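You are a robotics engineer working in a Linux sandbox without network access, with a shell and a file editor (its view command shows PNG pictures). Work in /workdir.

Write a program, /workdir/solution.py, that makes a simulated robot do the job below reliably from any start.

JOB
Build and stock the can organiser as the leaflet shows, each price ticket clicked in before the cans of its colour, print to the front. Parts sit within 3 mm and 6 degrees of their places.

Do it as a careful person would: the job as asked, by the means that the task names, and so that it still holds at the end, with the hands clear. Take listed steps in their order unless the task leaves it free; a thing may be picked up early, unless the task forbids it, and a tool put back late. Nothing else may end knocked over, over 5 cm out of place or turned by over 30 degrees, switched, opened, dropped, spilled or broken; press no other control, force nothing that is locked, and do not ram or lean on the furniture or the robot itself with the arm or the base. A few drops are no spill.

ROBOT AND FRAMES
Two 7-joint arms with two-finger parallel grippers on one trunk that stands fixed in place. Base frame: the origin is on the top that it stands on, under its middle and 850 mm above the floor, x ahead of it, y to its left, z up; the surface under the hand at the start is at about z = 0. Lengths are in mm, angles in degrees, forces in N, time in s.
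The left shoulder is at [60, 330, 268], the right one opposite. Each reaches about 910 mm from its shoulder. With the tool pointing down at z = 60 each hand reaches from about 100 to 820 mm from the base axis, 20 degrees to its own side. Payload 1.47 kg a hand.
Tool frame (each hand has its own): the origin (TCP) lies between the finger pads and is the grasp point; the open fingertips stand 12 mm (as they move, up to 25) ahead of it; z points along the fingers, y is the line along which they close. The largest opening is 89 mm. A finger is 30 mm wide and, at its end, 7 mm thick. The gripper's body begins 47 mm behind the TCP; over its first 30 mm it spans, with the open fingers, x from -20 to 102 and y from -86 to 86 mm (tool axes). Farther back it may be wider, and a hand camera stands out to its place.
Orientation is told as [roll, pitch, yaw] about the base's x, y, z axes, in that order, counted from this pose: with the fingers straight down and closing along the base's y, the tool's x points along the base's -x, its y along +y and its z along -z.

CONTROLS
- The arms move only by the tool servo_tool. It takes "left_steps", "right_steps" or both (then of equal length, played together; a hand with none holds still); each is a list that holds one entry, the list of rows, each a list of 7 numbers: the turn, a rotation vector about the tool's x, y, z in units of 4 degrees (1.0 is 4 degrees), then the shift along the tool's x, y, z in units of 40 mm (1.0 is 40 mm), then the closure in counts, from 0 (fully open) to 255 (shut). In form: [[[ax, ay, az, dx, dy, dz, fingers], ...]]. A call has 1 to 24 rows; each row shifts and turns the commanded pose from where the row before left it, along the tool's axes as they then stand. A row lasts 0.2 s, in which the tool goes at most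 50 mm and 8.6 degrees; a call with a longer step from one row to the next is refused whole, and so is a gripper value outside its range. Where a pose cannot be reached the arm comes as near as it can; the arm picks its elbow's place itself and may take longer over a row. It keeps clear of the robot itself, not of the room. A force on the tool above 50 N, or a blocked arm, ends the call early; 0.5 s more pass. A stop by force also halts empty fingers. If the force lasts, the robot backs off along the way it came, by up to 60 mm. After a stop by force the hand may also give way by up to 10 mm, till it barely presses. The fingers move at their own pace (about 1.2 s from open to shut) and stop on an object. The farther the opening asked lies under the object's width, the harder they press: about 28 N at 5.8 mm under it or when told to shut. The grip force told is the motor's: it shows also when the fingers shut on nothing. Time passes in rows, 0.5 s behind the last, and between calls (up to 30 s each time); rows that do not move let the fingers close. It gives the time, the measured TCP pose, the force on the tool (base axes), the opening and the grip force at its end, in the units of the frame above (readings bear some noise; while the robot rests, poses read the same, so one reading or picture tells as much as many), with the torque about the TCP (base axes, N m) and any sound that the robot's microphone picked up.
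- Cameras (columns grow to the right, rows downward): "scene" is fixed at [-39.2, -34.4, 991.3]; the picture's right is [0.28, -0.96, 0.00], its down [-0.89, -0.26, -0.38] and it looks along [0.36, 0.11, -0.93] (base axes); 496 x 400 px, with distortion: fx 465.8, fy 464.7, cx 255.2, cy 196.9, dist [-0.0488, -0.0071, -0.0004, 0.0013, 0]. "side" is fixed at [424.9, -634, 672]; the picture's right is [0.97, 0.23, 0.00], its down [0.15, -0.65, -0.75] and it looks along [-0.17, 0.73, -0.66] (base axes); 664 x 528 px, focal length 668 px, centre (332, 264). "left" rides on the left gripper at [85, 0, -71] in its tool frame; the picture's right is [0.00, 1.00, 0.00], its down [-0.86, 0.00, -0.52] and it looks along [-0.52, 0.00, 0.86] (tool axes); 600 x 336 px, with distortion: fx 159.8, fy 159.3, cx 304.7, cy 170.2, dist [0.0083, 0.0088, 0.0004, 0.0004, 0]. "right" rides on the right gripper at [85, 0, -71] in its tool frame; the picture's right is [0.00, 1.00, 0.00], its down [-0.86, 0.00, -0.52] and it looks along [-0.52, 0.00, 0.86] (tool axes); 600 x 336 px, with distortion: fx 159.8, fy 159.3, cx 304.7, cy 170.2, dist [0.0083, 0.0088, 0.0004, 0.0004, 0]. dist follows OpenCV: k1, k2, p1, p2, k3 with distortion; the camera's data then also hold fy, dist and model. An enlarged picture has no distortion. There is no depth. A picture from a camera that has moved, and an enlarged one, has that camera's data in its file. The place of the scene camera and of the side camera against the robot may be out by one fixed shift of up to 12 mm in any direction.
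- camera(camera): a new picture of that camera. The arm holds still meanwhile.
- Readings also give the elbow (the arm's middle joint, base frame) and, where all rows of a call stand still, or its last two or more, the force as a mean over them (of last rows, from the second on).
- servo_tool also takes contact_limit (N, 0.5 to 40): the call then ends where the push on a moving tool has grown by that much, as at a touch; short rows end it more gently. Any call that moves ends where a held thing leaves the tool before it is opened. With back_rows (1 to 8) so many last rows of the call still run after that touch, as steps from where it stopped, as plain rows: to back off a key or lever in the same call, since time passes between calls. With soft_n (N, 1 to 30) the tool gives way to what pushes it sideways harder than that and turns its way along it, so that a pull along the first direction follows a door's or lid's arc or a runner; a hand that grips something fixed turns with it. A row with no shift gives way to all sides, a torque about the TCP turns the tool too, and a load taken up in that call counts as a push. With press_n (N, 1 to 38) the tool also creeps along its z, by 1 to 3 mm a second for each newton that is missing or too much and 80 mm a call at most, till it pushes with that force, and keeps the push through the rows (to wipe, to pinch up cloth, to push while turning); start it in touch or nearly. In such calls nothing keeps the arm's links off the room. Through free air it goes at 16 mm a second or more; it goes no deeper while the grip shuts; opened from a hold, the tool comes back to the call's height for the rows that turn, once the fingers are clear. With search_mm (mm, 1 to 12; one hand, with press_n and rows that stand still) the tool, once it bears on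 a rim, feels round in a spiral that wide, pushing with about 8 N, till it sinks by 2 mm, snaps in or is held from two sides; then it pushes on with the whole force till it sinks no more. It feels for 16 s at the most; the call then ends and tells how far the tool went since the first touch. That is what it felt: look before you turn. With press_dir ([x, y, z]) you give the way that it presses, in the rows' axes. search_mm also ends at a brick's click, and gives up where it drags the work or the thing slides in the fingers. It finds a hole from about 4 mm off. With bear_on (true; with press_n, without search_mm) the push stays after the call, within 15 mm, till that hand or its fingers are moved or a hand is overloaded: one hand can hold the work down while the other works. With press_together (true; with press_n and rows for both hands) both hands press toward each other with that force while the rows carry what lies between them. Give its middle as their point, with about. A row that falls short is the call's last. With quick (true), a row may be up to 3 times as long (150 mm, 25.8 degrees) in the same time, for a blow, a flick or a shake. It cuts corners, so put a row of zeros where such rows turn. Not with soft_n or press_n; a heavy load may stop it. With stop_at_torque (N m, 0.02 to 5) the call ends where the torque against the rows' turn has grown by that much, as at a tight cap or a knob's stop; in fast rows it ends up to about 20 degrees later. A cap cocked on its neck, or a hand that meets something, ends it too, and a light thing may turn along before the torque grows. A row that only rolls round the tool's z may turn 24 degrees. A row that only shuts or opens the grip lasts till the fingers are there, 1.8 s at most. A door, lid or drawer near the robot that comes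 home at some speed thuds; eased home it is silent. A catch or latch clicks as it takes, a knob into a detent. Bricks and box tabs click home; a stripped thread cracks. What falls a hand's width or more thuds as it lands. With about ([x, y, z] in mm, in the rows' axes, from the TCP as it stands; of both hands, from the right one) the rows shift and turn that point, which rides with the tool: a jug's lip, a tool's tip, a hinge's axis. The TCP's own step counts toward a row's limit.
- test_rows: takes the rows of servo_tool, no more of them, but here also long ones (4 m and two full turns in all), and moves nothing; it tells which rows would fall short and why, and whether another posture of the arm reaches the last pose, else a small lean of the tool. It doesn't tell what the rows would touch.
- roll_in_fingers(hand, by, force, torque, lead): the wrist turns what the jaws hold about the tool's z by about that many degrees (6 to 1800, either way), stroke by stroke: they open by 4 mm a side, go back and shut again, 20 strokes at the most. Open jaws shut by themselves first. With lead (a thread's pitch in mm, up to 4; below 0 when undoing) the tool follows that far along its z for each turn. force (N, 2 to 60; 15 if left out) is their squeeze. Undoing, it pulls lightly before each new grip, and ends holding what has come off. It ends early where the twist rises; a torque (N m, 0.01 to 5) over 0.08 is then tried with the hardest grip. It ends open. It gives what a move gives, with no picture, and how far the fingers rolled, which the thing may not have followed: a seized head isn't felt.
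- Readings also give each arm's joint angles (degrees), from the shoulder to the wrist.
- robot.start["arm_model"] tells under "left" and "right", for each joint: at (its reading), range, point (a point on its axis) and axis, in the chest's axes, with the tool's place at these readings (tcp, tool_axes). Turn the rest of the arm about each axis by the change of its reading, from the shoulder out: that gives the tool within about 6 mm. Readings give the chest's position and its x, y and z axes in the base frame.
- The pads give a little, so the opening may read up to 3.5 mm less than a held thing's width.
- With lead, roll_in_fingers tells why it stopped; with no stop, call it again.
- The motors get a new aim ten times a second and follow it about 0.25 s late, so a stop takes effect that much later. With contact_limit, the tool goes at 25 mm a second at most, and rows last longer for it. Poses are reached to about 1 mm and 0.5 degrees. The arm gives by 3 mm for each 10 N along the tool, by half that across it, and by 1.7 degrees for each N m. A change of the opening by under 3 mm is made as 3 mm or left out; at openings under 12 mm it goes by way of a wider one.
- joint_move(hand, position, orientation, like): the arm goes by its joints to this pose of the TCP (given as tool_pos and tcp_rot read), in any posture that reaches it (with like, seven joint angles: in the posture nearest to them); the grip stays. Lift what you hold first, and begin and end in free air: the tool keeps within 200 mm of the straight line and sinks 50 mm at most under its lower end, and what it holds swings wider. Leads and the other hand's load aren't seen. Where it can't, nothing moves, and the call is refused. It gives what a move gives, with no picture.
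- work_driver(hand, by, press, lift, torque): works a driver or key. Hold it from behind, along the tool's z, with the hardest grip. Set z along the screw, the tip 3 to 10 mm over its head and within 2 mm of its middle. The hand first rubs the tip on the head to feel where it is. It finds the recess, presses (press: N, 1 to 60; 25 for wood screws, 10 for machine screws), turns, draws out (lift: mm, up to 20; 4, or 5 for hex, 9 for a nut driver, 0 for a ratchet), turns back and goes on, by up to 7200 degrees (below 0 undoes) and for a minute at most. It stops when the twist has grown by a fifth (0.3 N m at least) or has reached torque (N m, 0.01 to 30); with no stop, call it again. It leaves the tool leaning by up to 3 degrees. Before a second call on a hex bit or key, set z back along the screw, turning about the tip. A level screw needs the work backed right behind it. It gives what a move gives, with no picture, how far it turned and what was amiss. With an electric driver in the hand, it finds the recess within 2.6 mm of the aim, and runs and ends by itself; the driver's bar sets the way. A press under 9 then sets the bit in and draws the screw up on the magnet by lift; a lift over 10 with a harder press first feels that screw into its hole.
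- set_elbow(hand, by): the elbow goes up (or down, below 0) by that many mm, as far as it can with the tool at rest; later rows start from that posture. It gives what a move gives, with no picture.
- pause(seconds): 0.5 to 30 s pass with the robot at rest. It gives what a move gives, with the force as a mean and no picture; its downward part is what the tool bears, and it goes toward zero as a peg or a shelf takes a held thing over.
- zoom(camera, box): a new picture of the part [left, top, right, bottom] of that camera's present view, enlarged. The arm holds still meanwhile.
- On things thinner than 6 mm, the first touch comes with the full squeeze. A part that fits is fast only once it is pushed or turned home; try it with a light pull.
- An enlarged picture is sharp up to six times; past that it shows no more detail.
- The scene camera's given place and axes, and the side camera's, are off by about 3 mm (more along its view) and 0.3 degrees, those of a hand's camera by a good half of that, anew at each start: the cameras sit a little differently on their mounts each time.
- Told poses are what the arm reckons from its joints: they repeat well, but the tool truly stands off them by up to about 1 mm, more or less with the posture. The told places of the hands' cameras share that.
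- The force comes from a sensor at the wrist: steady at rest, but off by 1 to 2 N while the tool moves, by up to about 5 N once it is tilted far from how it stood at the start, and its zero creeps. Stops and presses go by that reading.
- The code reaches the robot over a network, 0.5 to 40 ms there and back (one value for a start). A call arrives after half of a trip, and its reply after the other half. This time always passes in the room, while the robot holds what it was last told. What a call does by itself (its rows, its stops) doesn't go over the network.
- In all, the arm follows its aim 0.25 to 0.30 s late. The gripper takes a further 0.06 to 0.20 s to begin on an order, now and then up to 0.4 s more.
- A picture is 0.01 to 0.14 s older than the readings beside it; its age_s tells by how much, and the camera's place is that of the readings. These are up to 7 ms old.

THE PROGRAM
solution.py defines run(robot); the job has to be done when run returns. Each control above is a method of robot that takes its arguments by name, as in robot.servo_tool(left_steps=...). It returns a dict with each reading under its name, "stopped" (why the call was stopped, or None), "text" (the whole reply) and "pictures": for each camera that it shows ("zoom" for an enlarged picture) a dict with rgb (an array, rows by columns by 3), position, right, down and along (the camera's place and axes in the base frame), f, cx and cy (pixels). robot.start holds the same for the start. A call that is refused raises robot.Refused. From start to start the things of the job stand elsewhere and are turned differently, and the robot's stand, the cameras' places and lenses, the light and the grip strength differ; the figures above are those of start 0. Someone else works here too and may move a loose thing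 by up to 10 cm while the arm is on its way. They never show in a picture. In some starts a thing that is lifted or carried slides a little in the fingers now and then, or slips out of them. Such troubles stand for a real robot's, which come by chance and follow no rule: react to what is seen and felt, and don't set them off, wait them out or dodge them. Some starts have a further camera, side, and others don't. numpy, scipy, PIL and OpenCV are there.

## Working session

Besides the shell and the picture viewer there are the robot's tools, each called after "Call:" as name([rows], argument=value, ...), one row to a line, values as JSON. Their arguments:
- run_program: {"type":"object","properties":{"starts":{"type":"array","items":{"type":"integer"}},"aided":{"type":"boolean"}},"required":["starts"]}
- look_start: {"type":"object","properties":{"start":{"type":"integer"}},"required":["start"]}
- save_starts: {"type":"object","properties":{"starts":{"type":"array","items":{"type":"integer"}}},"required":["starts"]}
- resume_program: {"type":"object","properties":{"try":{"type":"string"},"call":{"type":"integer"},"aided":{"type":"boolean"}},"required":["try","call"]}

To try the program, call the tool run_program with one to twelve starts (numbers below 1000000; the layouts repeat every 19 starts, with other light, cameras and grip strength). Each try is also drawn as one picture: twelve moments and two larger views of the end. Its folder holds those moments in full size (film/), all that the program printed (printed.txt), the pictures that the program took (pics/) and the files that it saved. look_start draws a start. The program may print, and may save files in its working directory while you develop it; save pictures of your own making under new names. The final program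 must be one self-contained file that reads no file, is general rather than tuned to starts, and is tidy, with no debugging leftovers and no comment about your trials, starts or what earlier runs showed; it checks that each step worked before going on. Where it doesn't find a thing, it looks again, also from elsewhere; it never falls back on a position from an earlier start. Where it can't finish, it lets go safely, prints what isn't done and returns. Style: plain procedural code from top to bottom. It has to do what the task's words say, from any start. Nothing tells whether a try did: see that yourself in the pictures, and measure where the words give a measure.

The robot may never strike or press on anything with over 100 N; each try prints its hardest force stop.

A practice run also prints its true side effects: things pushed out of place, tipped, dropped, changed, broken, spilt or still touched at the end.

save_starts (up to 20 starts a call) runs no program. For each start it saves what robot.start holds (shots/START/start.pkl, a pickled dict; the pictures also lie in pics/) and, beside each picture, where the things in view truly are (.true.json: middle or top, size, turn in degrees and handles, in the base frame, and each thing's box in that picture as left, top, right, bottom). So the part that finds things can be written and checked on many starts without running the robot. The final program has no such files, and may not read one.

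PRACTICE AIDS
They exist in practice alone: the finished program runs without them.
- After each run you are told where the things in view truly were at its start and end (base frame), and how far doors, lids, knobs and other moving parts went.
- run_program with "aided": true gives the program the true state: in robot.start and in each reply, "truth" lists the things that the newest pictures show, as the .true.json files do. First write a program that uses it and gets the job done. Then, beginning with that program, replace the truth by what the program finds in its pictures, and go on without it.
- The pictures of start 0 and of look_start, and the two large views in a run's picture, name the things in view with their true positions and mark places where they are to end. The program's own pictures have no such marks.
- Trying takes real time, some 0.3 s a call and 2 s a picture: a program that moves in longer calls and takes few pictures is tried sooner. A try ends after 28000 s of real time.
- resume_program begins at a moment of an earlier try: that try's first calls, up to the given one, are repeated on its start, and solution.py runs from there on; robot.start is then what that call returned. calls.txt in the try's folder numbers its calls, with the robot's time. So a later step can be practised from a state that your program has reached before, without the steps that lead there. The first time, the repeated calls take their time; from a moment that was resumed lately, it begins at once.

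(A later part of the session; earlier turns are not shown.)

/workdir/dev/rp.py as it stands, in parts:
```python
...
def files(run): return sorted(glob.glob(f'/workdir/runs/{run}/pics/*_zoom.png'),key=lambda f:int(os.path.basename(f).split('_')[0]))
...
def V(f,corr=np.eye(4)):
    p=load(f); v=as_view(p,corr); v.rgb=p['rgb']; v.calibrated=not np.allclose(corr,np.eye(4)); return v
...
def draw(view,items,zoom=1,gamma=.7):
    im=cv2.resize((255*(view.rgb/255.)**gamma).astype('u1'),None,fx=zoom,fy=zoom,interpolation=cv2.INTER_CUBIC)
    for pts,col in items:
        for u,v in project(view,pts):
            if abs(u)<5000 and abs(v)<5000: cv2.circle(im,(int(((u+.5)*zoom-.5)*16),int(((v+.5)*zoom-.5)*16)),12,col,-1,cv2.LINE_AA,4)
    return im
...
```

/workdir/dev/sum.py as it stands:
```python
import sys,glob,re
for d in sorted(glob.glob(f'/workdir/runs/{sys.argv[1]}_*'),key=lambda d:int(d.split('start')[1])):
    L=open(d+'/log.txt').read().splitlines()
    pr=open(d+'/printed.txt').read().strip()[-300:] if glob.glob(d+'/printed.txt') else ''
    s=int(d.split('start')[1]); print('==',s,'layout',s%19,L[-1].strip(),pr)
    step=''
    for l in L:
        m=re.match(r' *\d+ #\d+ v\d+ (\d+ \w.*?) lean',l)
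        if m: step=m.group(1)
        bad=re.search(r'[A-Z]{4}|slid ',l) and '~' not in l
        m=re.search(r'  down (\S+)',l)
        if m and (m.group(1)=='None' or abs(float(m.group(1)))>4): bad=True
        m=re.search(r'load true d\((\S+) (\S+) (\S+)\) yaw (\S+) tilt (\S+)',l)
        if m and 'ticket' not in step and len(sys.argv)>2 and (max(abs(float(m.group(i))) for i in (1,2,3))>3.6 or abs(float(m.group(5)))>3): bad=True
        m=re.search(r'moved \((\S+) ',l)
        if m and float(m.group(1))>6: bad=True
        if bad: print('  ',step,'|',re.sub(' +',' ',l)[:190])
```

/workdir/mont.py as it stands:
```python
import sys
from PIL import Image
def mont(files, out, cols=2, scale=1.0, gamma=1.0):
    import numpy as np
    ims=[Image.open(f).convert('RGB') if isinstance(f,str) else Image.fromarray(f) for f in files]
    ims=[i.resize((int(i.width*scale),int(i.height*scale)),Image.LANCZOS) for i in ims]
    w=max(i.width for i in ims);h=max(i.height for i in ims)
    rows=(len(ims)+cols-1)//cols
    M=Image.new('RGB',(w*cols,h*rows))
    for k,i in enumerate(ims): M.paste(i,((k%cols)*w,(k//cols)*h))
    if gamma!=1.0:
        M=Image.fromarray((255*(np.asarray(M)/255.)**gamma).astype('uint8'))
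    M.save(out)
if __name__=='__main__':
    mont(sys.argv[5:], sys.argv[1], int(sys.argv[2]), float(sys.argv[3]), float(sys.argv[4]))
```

Call:
run_program(starts=[38,41,51], aided=true)

```text
start 38: the program ran to its end; ended at 764 s after 513 calls; force stops 0; side effects: none; picture: runs/021_start38/film.png
truly, at the start (base frame, mm): organiser base middle [287.0, 57.0, 9.0], turned -89.0 degrees; lane divider middle [355.0, 391.0, 39.0], turned 0.0 degrees; lane divider middle [355.0, 335.0, 39.0], turned 0.0 degrees; lane divider middle [355.0, 279.0, 39.0], turned 0.0 degrees; lane divider middle [355.0, 223.0, 39.0], turned 0.0 degrees; low stop middle [205.0, 379.0, 31.0], turned -90.0 degrees; low stop middle [205.0, 307.0, 31.0], turned -90.0 degrees; low stop middle [205.0, 235.0, 31.0], turned -90.0 degrees; tall stop middle [250.0, 379.0, 49.0], turned -90.0 degrees; tall stop middle [250.0, 307.0, 49.0], turned -90.0 degrees; tall stop middle [250.0, 235.0, 49.0], turned -90.0 degrees; stout can middle [285.0, -274.0, 72.0], turned 4.0 degrees; stout can middle [375.0, -124.0, 72.0], turned -21.0 degrees; pale ale can middle [276.0, -130.0, 72.0], turned 29.0 degrees; pale ale can middle [380.0, -196.0, 72.0], turned 4.0 degrees; pilsner can middle [280.0, -202.0, 72.0], turned 54.0 degrees
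truly, at the end (base frame, mm): organiser base middle [287.0, 57.0, 9.0], turned -89.0 degrees; lane divider middle [357.0, 395.0, 39.0], turned 0.0 degrees; lane divider middle [385.0, 315.0, 18.0], turned -1.0 degrees; lane divider middle [357.0, 280.0, 39.0], turned 0.0 degrees; lane divider middle [357.0, 224.0, 39.0], turned 0.0 degrees; low stop middle [207.0, 380.0, 31.0], turned -91.0 degrees; low stop middle [207.0, 308.0, 31.0], turned -90.0 degrees; low stop middle [207.0, 236.0, 31.0], turned -90.0 degrees; tall stop middle [250.0, 370.0, 18.0], turned -58.0 degrees; tall stop middle [252.0, 309.0, 49.0], turned -90.0 degrees; tall stop middle [252.0, 236.0, 49.0], turned -90.0 degrees; stout can middle [284.0, -275.0, 72.0], turned 1.0 degrees; stout can middle [375.0, -125.0, 72.0], turned -22.0 degrees; pale ale can middle [276.0, -130.0, 72.0], turned 28.0 degrees; pale ale can middle [380.0, -196.0, 72.0], turned 3.0 degrees; pilsner can middle [280.0, -202.0, 72.0], turned 53.0 degrees

start 41: the program ran to its end; ended at 742 s after 472 calls; force stops 0; side effects: none; picture: runs/021_start41/film.png
truly, at the start (base frame, mm): organiser base middle [284.0, 253.0, 9.0], turned -88.0 degrees; lane divider middle [335.0, 597.0, 39.0], turned 4.0 degrees; lane divider middle [339.0, 541.0, 39.0], turned 4.0 degrees; lane divider middle [343.0, 485.0, 39.0], turned 4.0 degrees; lane divider middle [347.0, 429.0, 39.0], turned 4.0 degrees; low stop middle [187.0, 574.0, 31.0], turned -86.0 degrees; low stop middle [192.0, 502.0, 31.0], turned -86.0 degrees; low stop middle [197.0, 430.0, 31.0], turned -86.0 degrees; tall stop middle [231.0, 577.0, 49.0], turned -86.0 degrees; tall stop middle [237.0, 505.0, 49.0], turned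 -86.0 degrees; tall stop middle [242.0, 434.0, 49.0], turned -86.0 degrees; stout can middle [280.0, -79.0, 72.0], turned 0.0 degrees; stout can middle [380.0, 65.0, 72.0], turned -25.0 degrees; pale ale can middle [280.0, 65.0, 72.0], turned 25.0 degrees; pale ale can middle [380.0, -7.0, 72.0], turned 0.0 degrees; pilsner can middle [280.0, -7.0, 72.0], turned 50.0 degrees
truly, at the end (base frame, mm): organiser base middle [284.0, 253.0, 9.0], turned -88.0 degrees; lane divider middle [338.0, 597.0, 39.0], turned 5.0 degrees; lane divider middle [343.0, 542.0, 39.0], turned 5.0 degrees; lane divider middle [347.0, 486.0, 39.0], turned 5.0 degrees; lane divider middle [352.0, 430.0, 39.0], turned 5.0 degrees; low stop middle [190.0, 573.0, 31.0], turned -85.0 degrees; low stop middle [196.0, 501.0, 31.0], turned -85.0 degrees; low stop middle [202.0, 430.0, 31.0], turned -85.0 degrees; tall stop middle [231.0, 576.0, 49.0], turned -85.0 degrees; tall stop middle [241.0, 505.0, 49.0], turned -85.0 degrees; tall stop middle [247.0, 433.0, 49.0], turned -85.0 degrees; stout can middle [280.0, -79.0, 72.0], turned 0.0 degrees; stout can middle [381.0, 67.0, 72.0], turned -24.0 degrees; pale ale can middle [280.0, 65.0, 72.0], turned 25.0 degrees; pale ale can middle [380.0, -7.0, 72.0], turned 0.0 degrees; pilsner can middle [280.0, -7.0, 72.0], turned 51.0 degrees

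start 51: the program ran to its end; ended at 727 s after 474 calls; force stops 0; side effects: none; picture: runs/021_start51/film.png
truly, at the start (base frame, mm): organiser base middle [254.0, 233.0, 9.0], turned 8.0 degrees; lane divider middle [355.0, 591.0, 39.0], turned 0.0 degrees; lane divider middle [355.0, 535.0, 39.0], turned 0.0 degrees; lane divider middle [355.0, 479.0, 39.0], turned 0.0 degrees; lane divider middle [355.0, 423.0, 39.0], turned 0.0 degrees; low stop middle [205.0, 579.0, 31.0], turned -90.0 degrees; low stop middle [205.0, 507.0, 31.0], turned -90.0 degrees; low stop middle [205.0, 435.0, 31.0], turned -90.0 degrees; tall stop middle [250.0, 579.0, 49.0], turned -90.0 degrees; tall stop middle [250.0, 507.0, 49.0], turned -90.0 degrees; tall stop middle [250.0, 435.0, 49.0], turned -90.0 degrees; stout can middle [280.0, -79.0, 72.0], turned 0.0 degrees; stout can middle [380.0, 65.0, 72.0], turned -25.0 degrees; pale ale can middle [280.0, 65.0, 72.0], turned 25.0 degrees; pale ale can middle [380.0, -7.0, 72.0], turned 0.0 degrees; pilsner can middle [280.0, -7.0, 72.0], turned 50.0 degrees
truly, at the end (base frame, mm): organiser base middle [254.0, 233.0, 9.0], turned 8.0 degrees; lane divider middle [357.0, 590.0, 39.0], turned 0.0 degrees; lane divider middle [356.0, 534.0, 39.0], turned 0.0 degrees; lane divider middle [356.0, 478.0, 39.0], turned 0.0 degrees; lane divider middle [355.0, 422.0, 39.0], turned 0.0 degrees; low stop middle [206.0, 579.0, 31.0], turned -90.0 degrees; low stop middle [206.0, 507.0, 31.0], turned -90.0 degrees; low stop middle [205.0, 435.0, 31.0], turned -90.0 degrees; tall stop middle [277.0, 578.0, 47.0], turned -90.0 degrees; tall stop middle [251.0, 507.0, 49.0], turned -90.0 degrees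; tall stop middle [250.0, 435.0, 49.0], turned -90.0 degrees; stout can middle [280.0, -79.0, 72.0], turned 0.0 degrees; stout can middle [380.0, 65.0, 72.0], turned -25.0 degrees; pale ale can middle [280.0, 64.0, 72.0], turned 23.0 degrees; pale ale can middle [380.0, -7.0, 72.0], turned 0.0 degrees; pilsner can middle [280.0, -7.0, 72.0], turned 51.0 degrees
```

```bash
cd /workdir && python3 dev/sum.py 021 | grep -v "STOP servo" | cut -c1-150 | head -90; grep -c "  down" runs/021*/log.txt
```

```text
== 38 layout 0 764 #513 v38 end 
   0 ticket blue left |  120 #101 v23 down 5.0 0 (-0.30 -0.40 0.40) ()
   0 ticket blue left |  132 #109 v23 down -5.6 0 (-0.30 -0.80 0.70) ()
   0 divider white left |  484 #315 v27 down 5.9 0 (-0.10 -0.10 -0.40) ()
   0 divider white left |  505 #330 v27 down 11.5 0 (0.10 -0.50 0.50) ()
   0 divider white left |  520 #341 v27 down -4.8 0 (0.10 -0.70 -0.10) ()
   0 divider white left |  579 #380 v28 SLIPPED OUT 2 ()
   0 divider white left |  582 #384 v29 LOST divider white <357.3 335.9 16.0|0.0> ()
   0 divider white left |  591 #393 v32 ERROR a plate is lost
   0 tall stop red right |  740 #492 v34 SLIPPED OUT 4 ()
   0 tall stop red right |  743 #496 v35 LOST tall stop red <251.3 379.0 16.0|-90.2> ()
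   0 tall stop red right |  764 #513 v38 ERROR a plate is lost
== 41 layout 3 742 #472 v30 end 
   0 ticket blue left |  75 #67 v19 down 5.0 0 (-0.10 0.10 0.30) ()
   0 can black left |  425 #268 v22 down 6.3 (-0.10 -0.10 -2.4) ()
   0 divider white left |  504 #319 v23 down -4.2 0 (0.00 0.60 0.00) ()
   0 divider white left |  564 #360 v24 down 21.6 0 (-0.50 0.60 -0.10) ()
   0 divider white left |  578 #371 v24 down -6.2 0 (0.30 0.20 0.30) ()
   0 tall stop red left |  660 #426 v25 down 9.7 0 (0.10 0.20 -0.20) ()
   0 tall stop red left |  701 #444 v25 SLIPPED OUT 5 ()
   0 tall stop red left |  726 #461 v27 LOST tall stop red <234.5 576.6 16.0|-85.1> ()
   0 tall stop red left |  742 #472 v30 ERROR a plate is lost
== 51 layout 13 727 #474 v30 end 
   0 tall stop red left |  724 #472 v30 down 28.2 0 (0.30 -0.40 0.80) ()
runs/021_start38/log.txt:48
runs/021_start41/log.txt:48
runs/021_start51/log.txt:52
```

```bash
cd /workdir; sed -n '/divider white/,$p' runs/021_start38/log.txt | grep -vE "  off|let go|colour|  grip|print|seated" | cut -c1-130 | sed 's/  */ /g' | awk '!/down -?[0-2]\./' | head -50; echo; sed -n '/tall stop/,$p' runs/021_start41/log.txt | grep -vE "  off|let go|colour|  grip|print|seated" | cut -c1-130 | sed 's/  */ /g' | awk '!/down -?[0-2]\./'| head -24; tail -8 runs/021_start51/log.txt | cut -c1-140
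```

```text
 457 #296 v26 0 divider white left lean 0
 463 #301 v27 seen <357.0 279.3 16.0|-0.1> 0.87 (1.3 0.13) true d(-2.0 -0.30 0.50) yaw 0 tilt 0
 484 #315 v27 down 5.9 0 (-0.10 -0.10 -0.40) ()
 485 #316 v27 pressed {'press_n': 10} (357.3 279.3 72.8) (-4.6 -1.4 11.8) ()
 496 #323 v27 down -3.7 0 (0.00 -0.10 0.40) ()
 505 #330 v27 down 11.5 0 (0.10 -0.50 0.50) ()
 507 #332 v27 caught True (1.2 -0.50 -0.40) (0.10 0.40 -0.20)
 510 #334 v27 pressed {'press_n': 10} (358.7 279.4 78.4) (-1.8 0.50 9.9) ()
 520 #341 v27 down -4.8 0 (0.10 -0.70 -0.10) ()
 543 #357 v27 0 divider white left lean 0
 553 #362 v28 seen <357.3 336.1 16.0|0.0> 0.95 (0.22 0.10) true d(-1.3 -1.0 0.50) yaw 0 tilt 0
 579 #380 v28 STOP servo_tool stopped in row 5 (left hand): the held thing left the tool; the commanded pose is now the measured o
 579 #380 v28 SLIPPED OUT 2 ()
 582 #384 v29 seen None 0.21 False true d(27.7 -21.9 -20.5) yaw 0 tilt 90
 582 #384 v29 LOST divider white <357.3 335.9 16.0|0.0> ()
 584 #387 v30 lost view true d(27.7 -21.9 -20.5) yaw 0 tilt 90
 588 #390 v31 lost view true d(27.7 -21.9 -20.5) yaw 0 tilt 90
 591 #393 v32 lost view true d(27.7 -21.9 -20.5) yaw 0 tilt 90
 591 #393 v32 ERROR a plate is lost
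 591 #393 v32 0 tall stop red right lean 0
 610 #404 v33 seen <251.5 306.5 16.0|-90.0> 1.0 (0.04 0.04) true d(0.50 0.50 0.50) yaw 0 tilt 0
 686 #455 v33 0 tall stop red right lean 15
 690 #459 v34 seen <251.3 379.0 16.0|-90.2> 1.0 (0.20 0.18) true d(0.60 1.0 0.50) yaw 0 tilt 0
 740 #492 v34 STOP servo_tool stopped in row 2 (right hand): the held thing left the tool; the commanded pose is now the measured 
 740 #492 v34 SLIPPED OUT 4 ()
 743 #496 v35 seen None 0.29 False true d(-1.3 -9.0 -30.5) yaw 32 tilt 90
 743 #496 v35 LOST tall stop red <251.3 379.0 16.0|-90.2> ()
 756 #507 v36 lost view true d(-1.3 -9.0 -30.5) yaw 32 tilt 90
 761 #510 v37 lost view true d(-1.3 -9.0 -30.5) yaw 32 tilt 90
 764 #513 v38 lost view true d(-1.3 -9.0 -30.5) yaw 32 tilt 90
 764 #513 v38 ERROR a plate is lost
 764 #513 v38 end

 612 #394 v24 0 tall stop red left lean 0
 617 #398 v25 seen <240.9 504.4 16.0|-86.2> 0.95 (0.18 0.16) true d(-0.90 0.60 0.50) yaw 0 tilt 0
 660 #426 v25 down 9.7 0 (0.10 0.20 -0.20) ()
 663 #428 v25 caught False (6.2 -0.70 -0.70) (-0.10 0.20 -0.70)
 682 #430 v25 pressed {'press_n': 12, 'search_mm': 4} (241.2 504.5 86.5) (-0.90 3.7 8.4) ()
 684 #432 v25 caught True (1.2 -1.3 -2.5) (-0.20 0.70 2.3)
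 701 #444 v25 STOP servo_tool stopped in row 5 (left hand): the held thing left the tool; the commanded pose is now the measured o
 701 #444 v25 SLIPPED OUT 5 ()
 704 #448 v26 seen <241.1 505.1 16.0|-85.1> 0.98 (0.26 0.16) true d(-0.10 -0.10 0.50) yaw 0 tilt 0
 719 #457 v26 0 tall stop red left lean 0
 726 #461 v27 seen None 0.55 False true d(-3.5 -0.60 0.50) yaw 0 tilt 5
 726 #461 v27 LOST tall stop red <234.5 576.6 16.0|-85.1> ()
 733 #465 v28 lost view true d(-3.5 -0.60 0.50) yaw 0 tilt 5
 738 #469 v29 lost view true d(-3.5 -0.60 0.50) yaw 0 tilt 5
 742 #472 v30 lost view true d(-3.5 -0.60 0.50) yaw 0 tilt 5
 742 #472 v30 ERROR a plate is lost
 742 #472 v30 end
 716 #466 v30   down 0.20 0 (0.20 -0.60 1.6) ()
 716 #466 v30 ~  seated (0.07 0.25 0.20) ()
 724 #472 v30 STOP servo_tool stopped in row 4 (left hand): the held thing left the tool; the commanded pose is now the measured one
 724 #472 v30 ~   off (0.00 0.00 0.00)
 724 #472 v30   down 28.2 0 (0.30 -0.40 0.80) ()
 724 #472 v30 NOT IN
 724 #472 v30 ~  let go (0.30 -0.40 0.80)
 727 #474 v30 end
```

```bash
cd /workdir && cat > dev/v_l.py <<'EOF'
exec(open('/workdir/dev/rp.py').read())
from PIL import Image
ims=[]
for a in sys.argv[2:]:
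    run,k=a.split(':'); ims.append(draw(V(files(run)[int(k)]),[],1,.7))
n=int(sys.argv[1]); ims=[cv2.resize(i,(440,246)) for i in ims]; ims+=[ims[0]*0]*(-len(ims)%n)
Image.fromarray(np.vstack([np.hstack(ims[j:j+n]) for j in range(0,len(ims),n)])).save('v/a.png')
EOF
python3 dev/v_l.py 3 021_start38:30 021_start38:31 021_start38:36 021_start38:37 021_start41:27 021_start41:28
```

```text
(no output)
```

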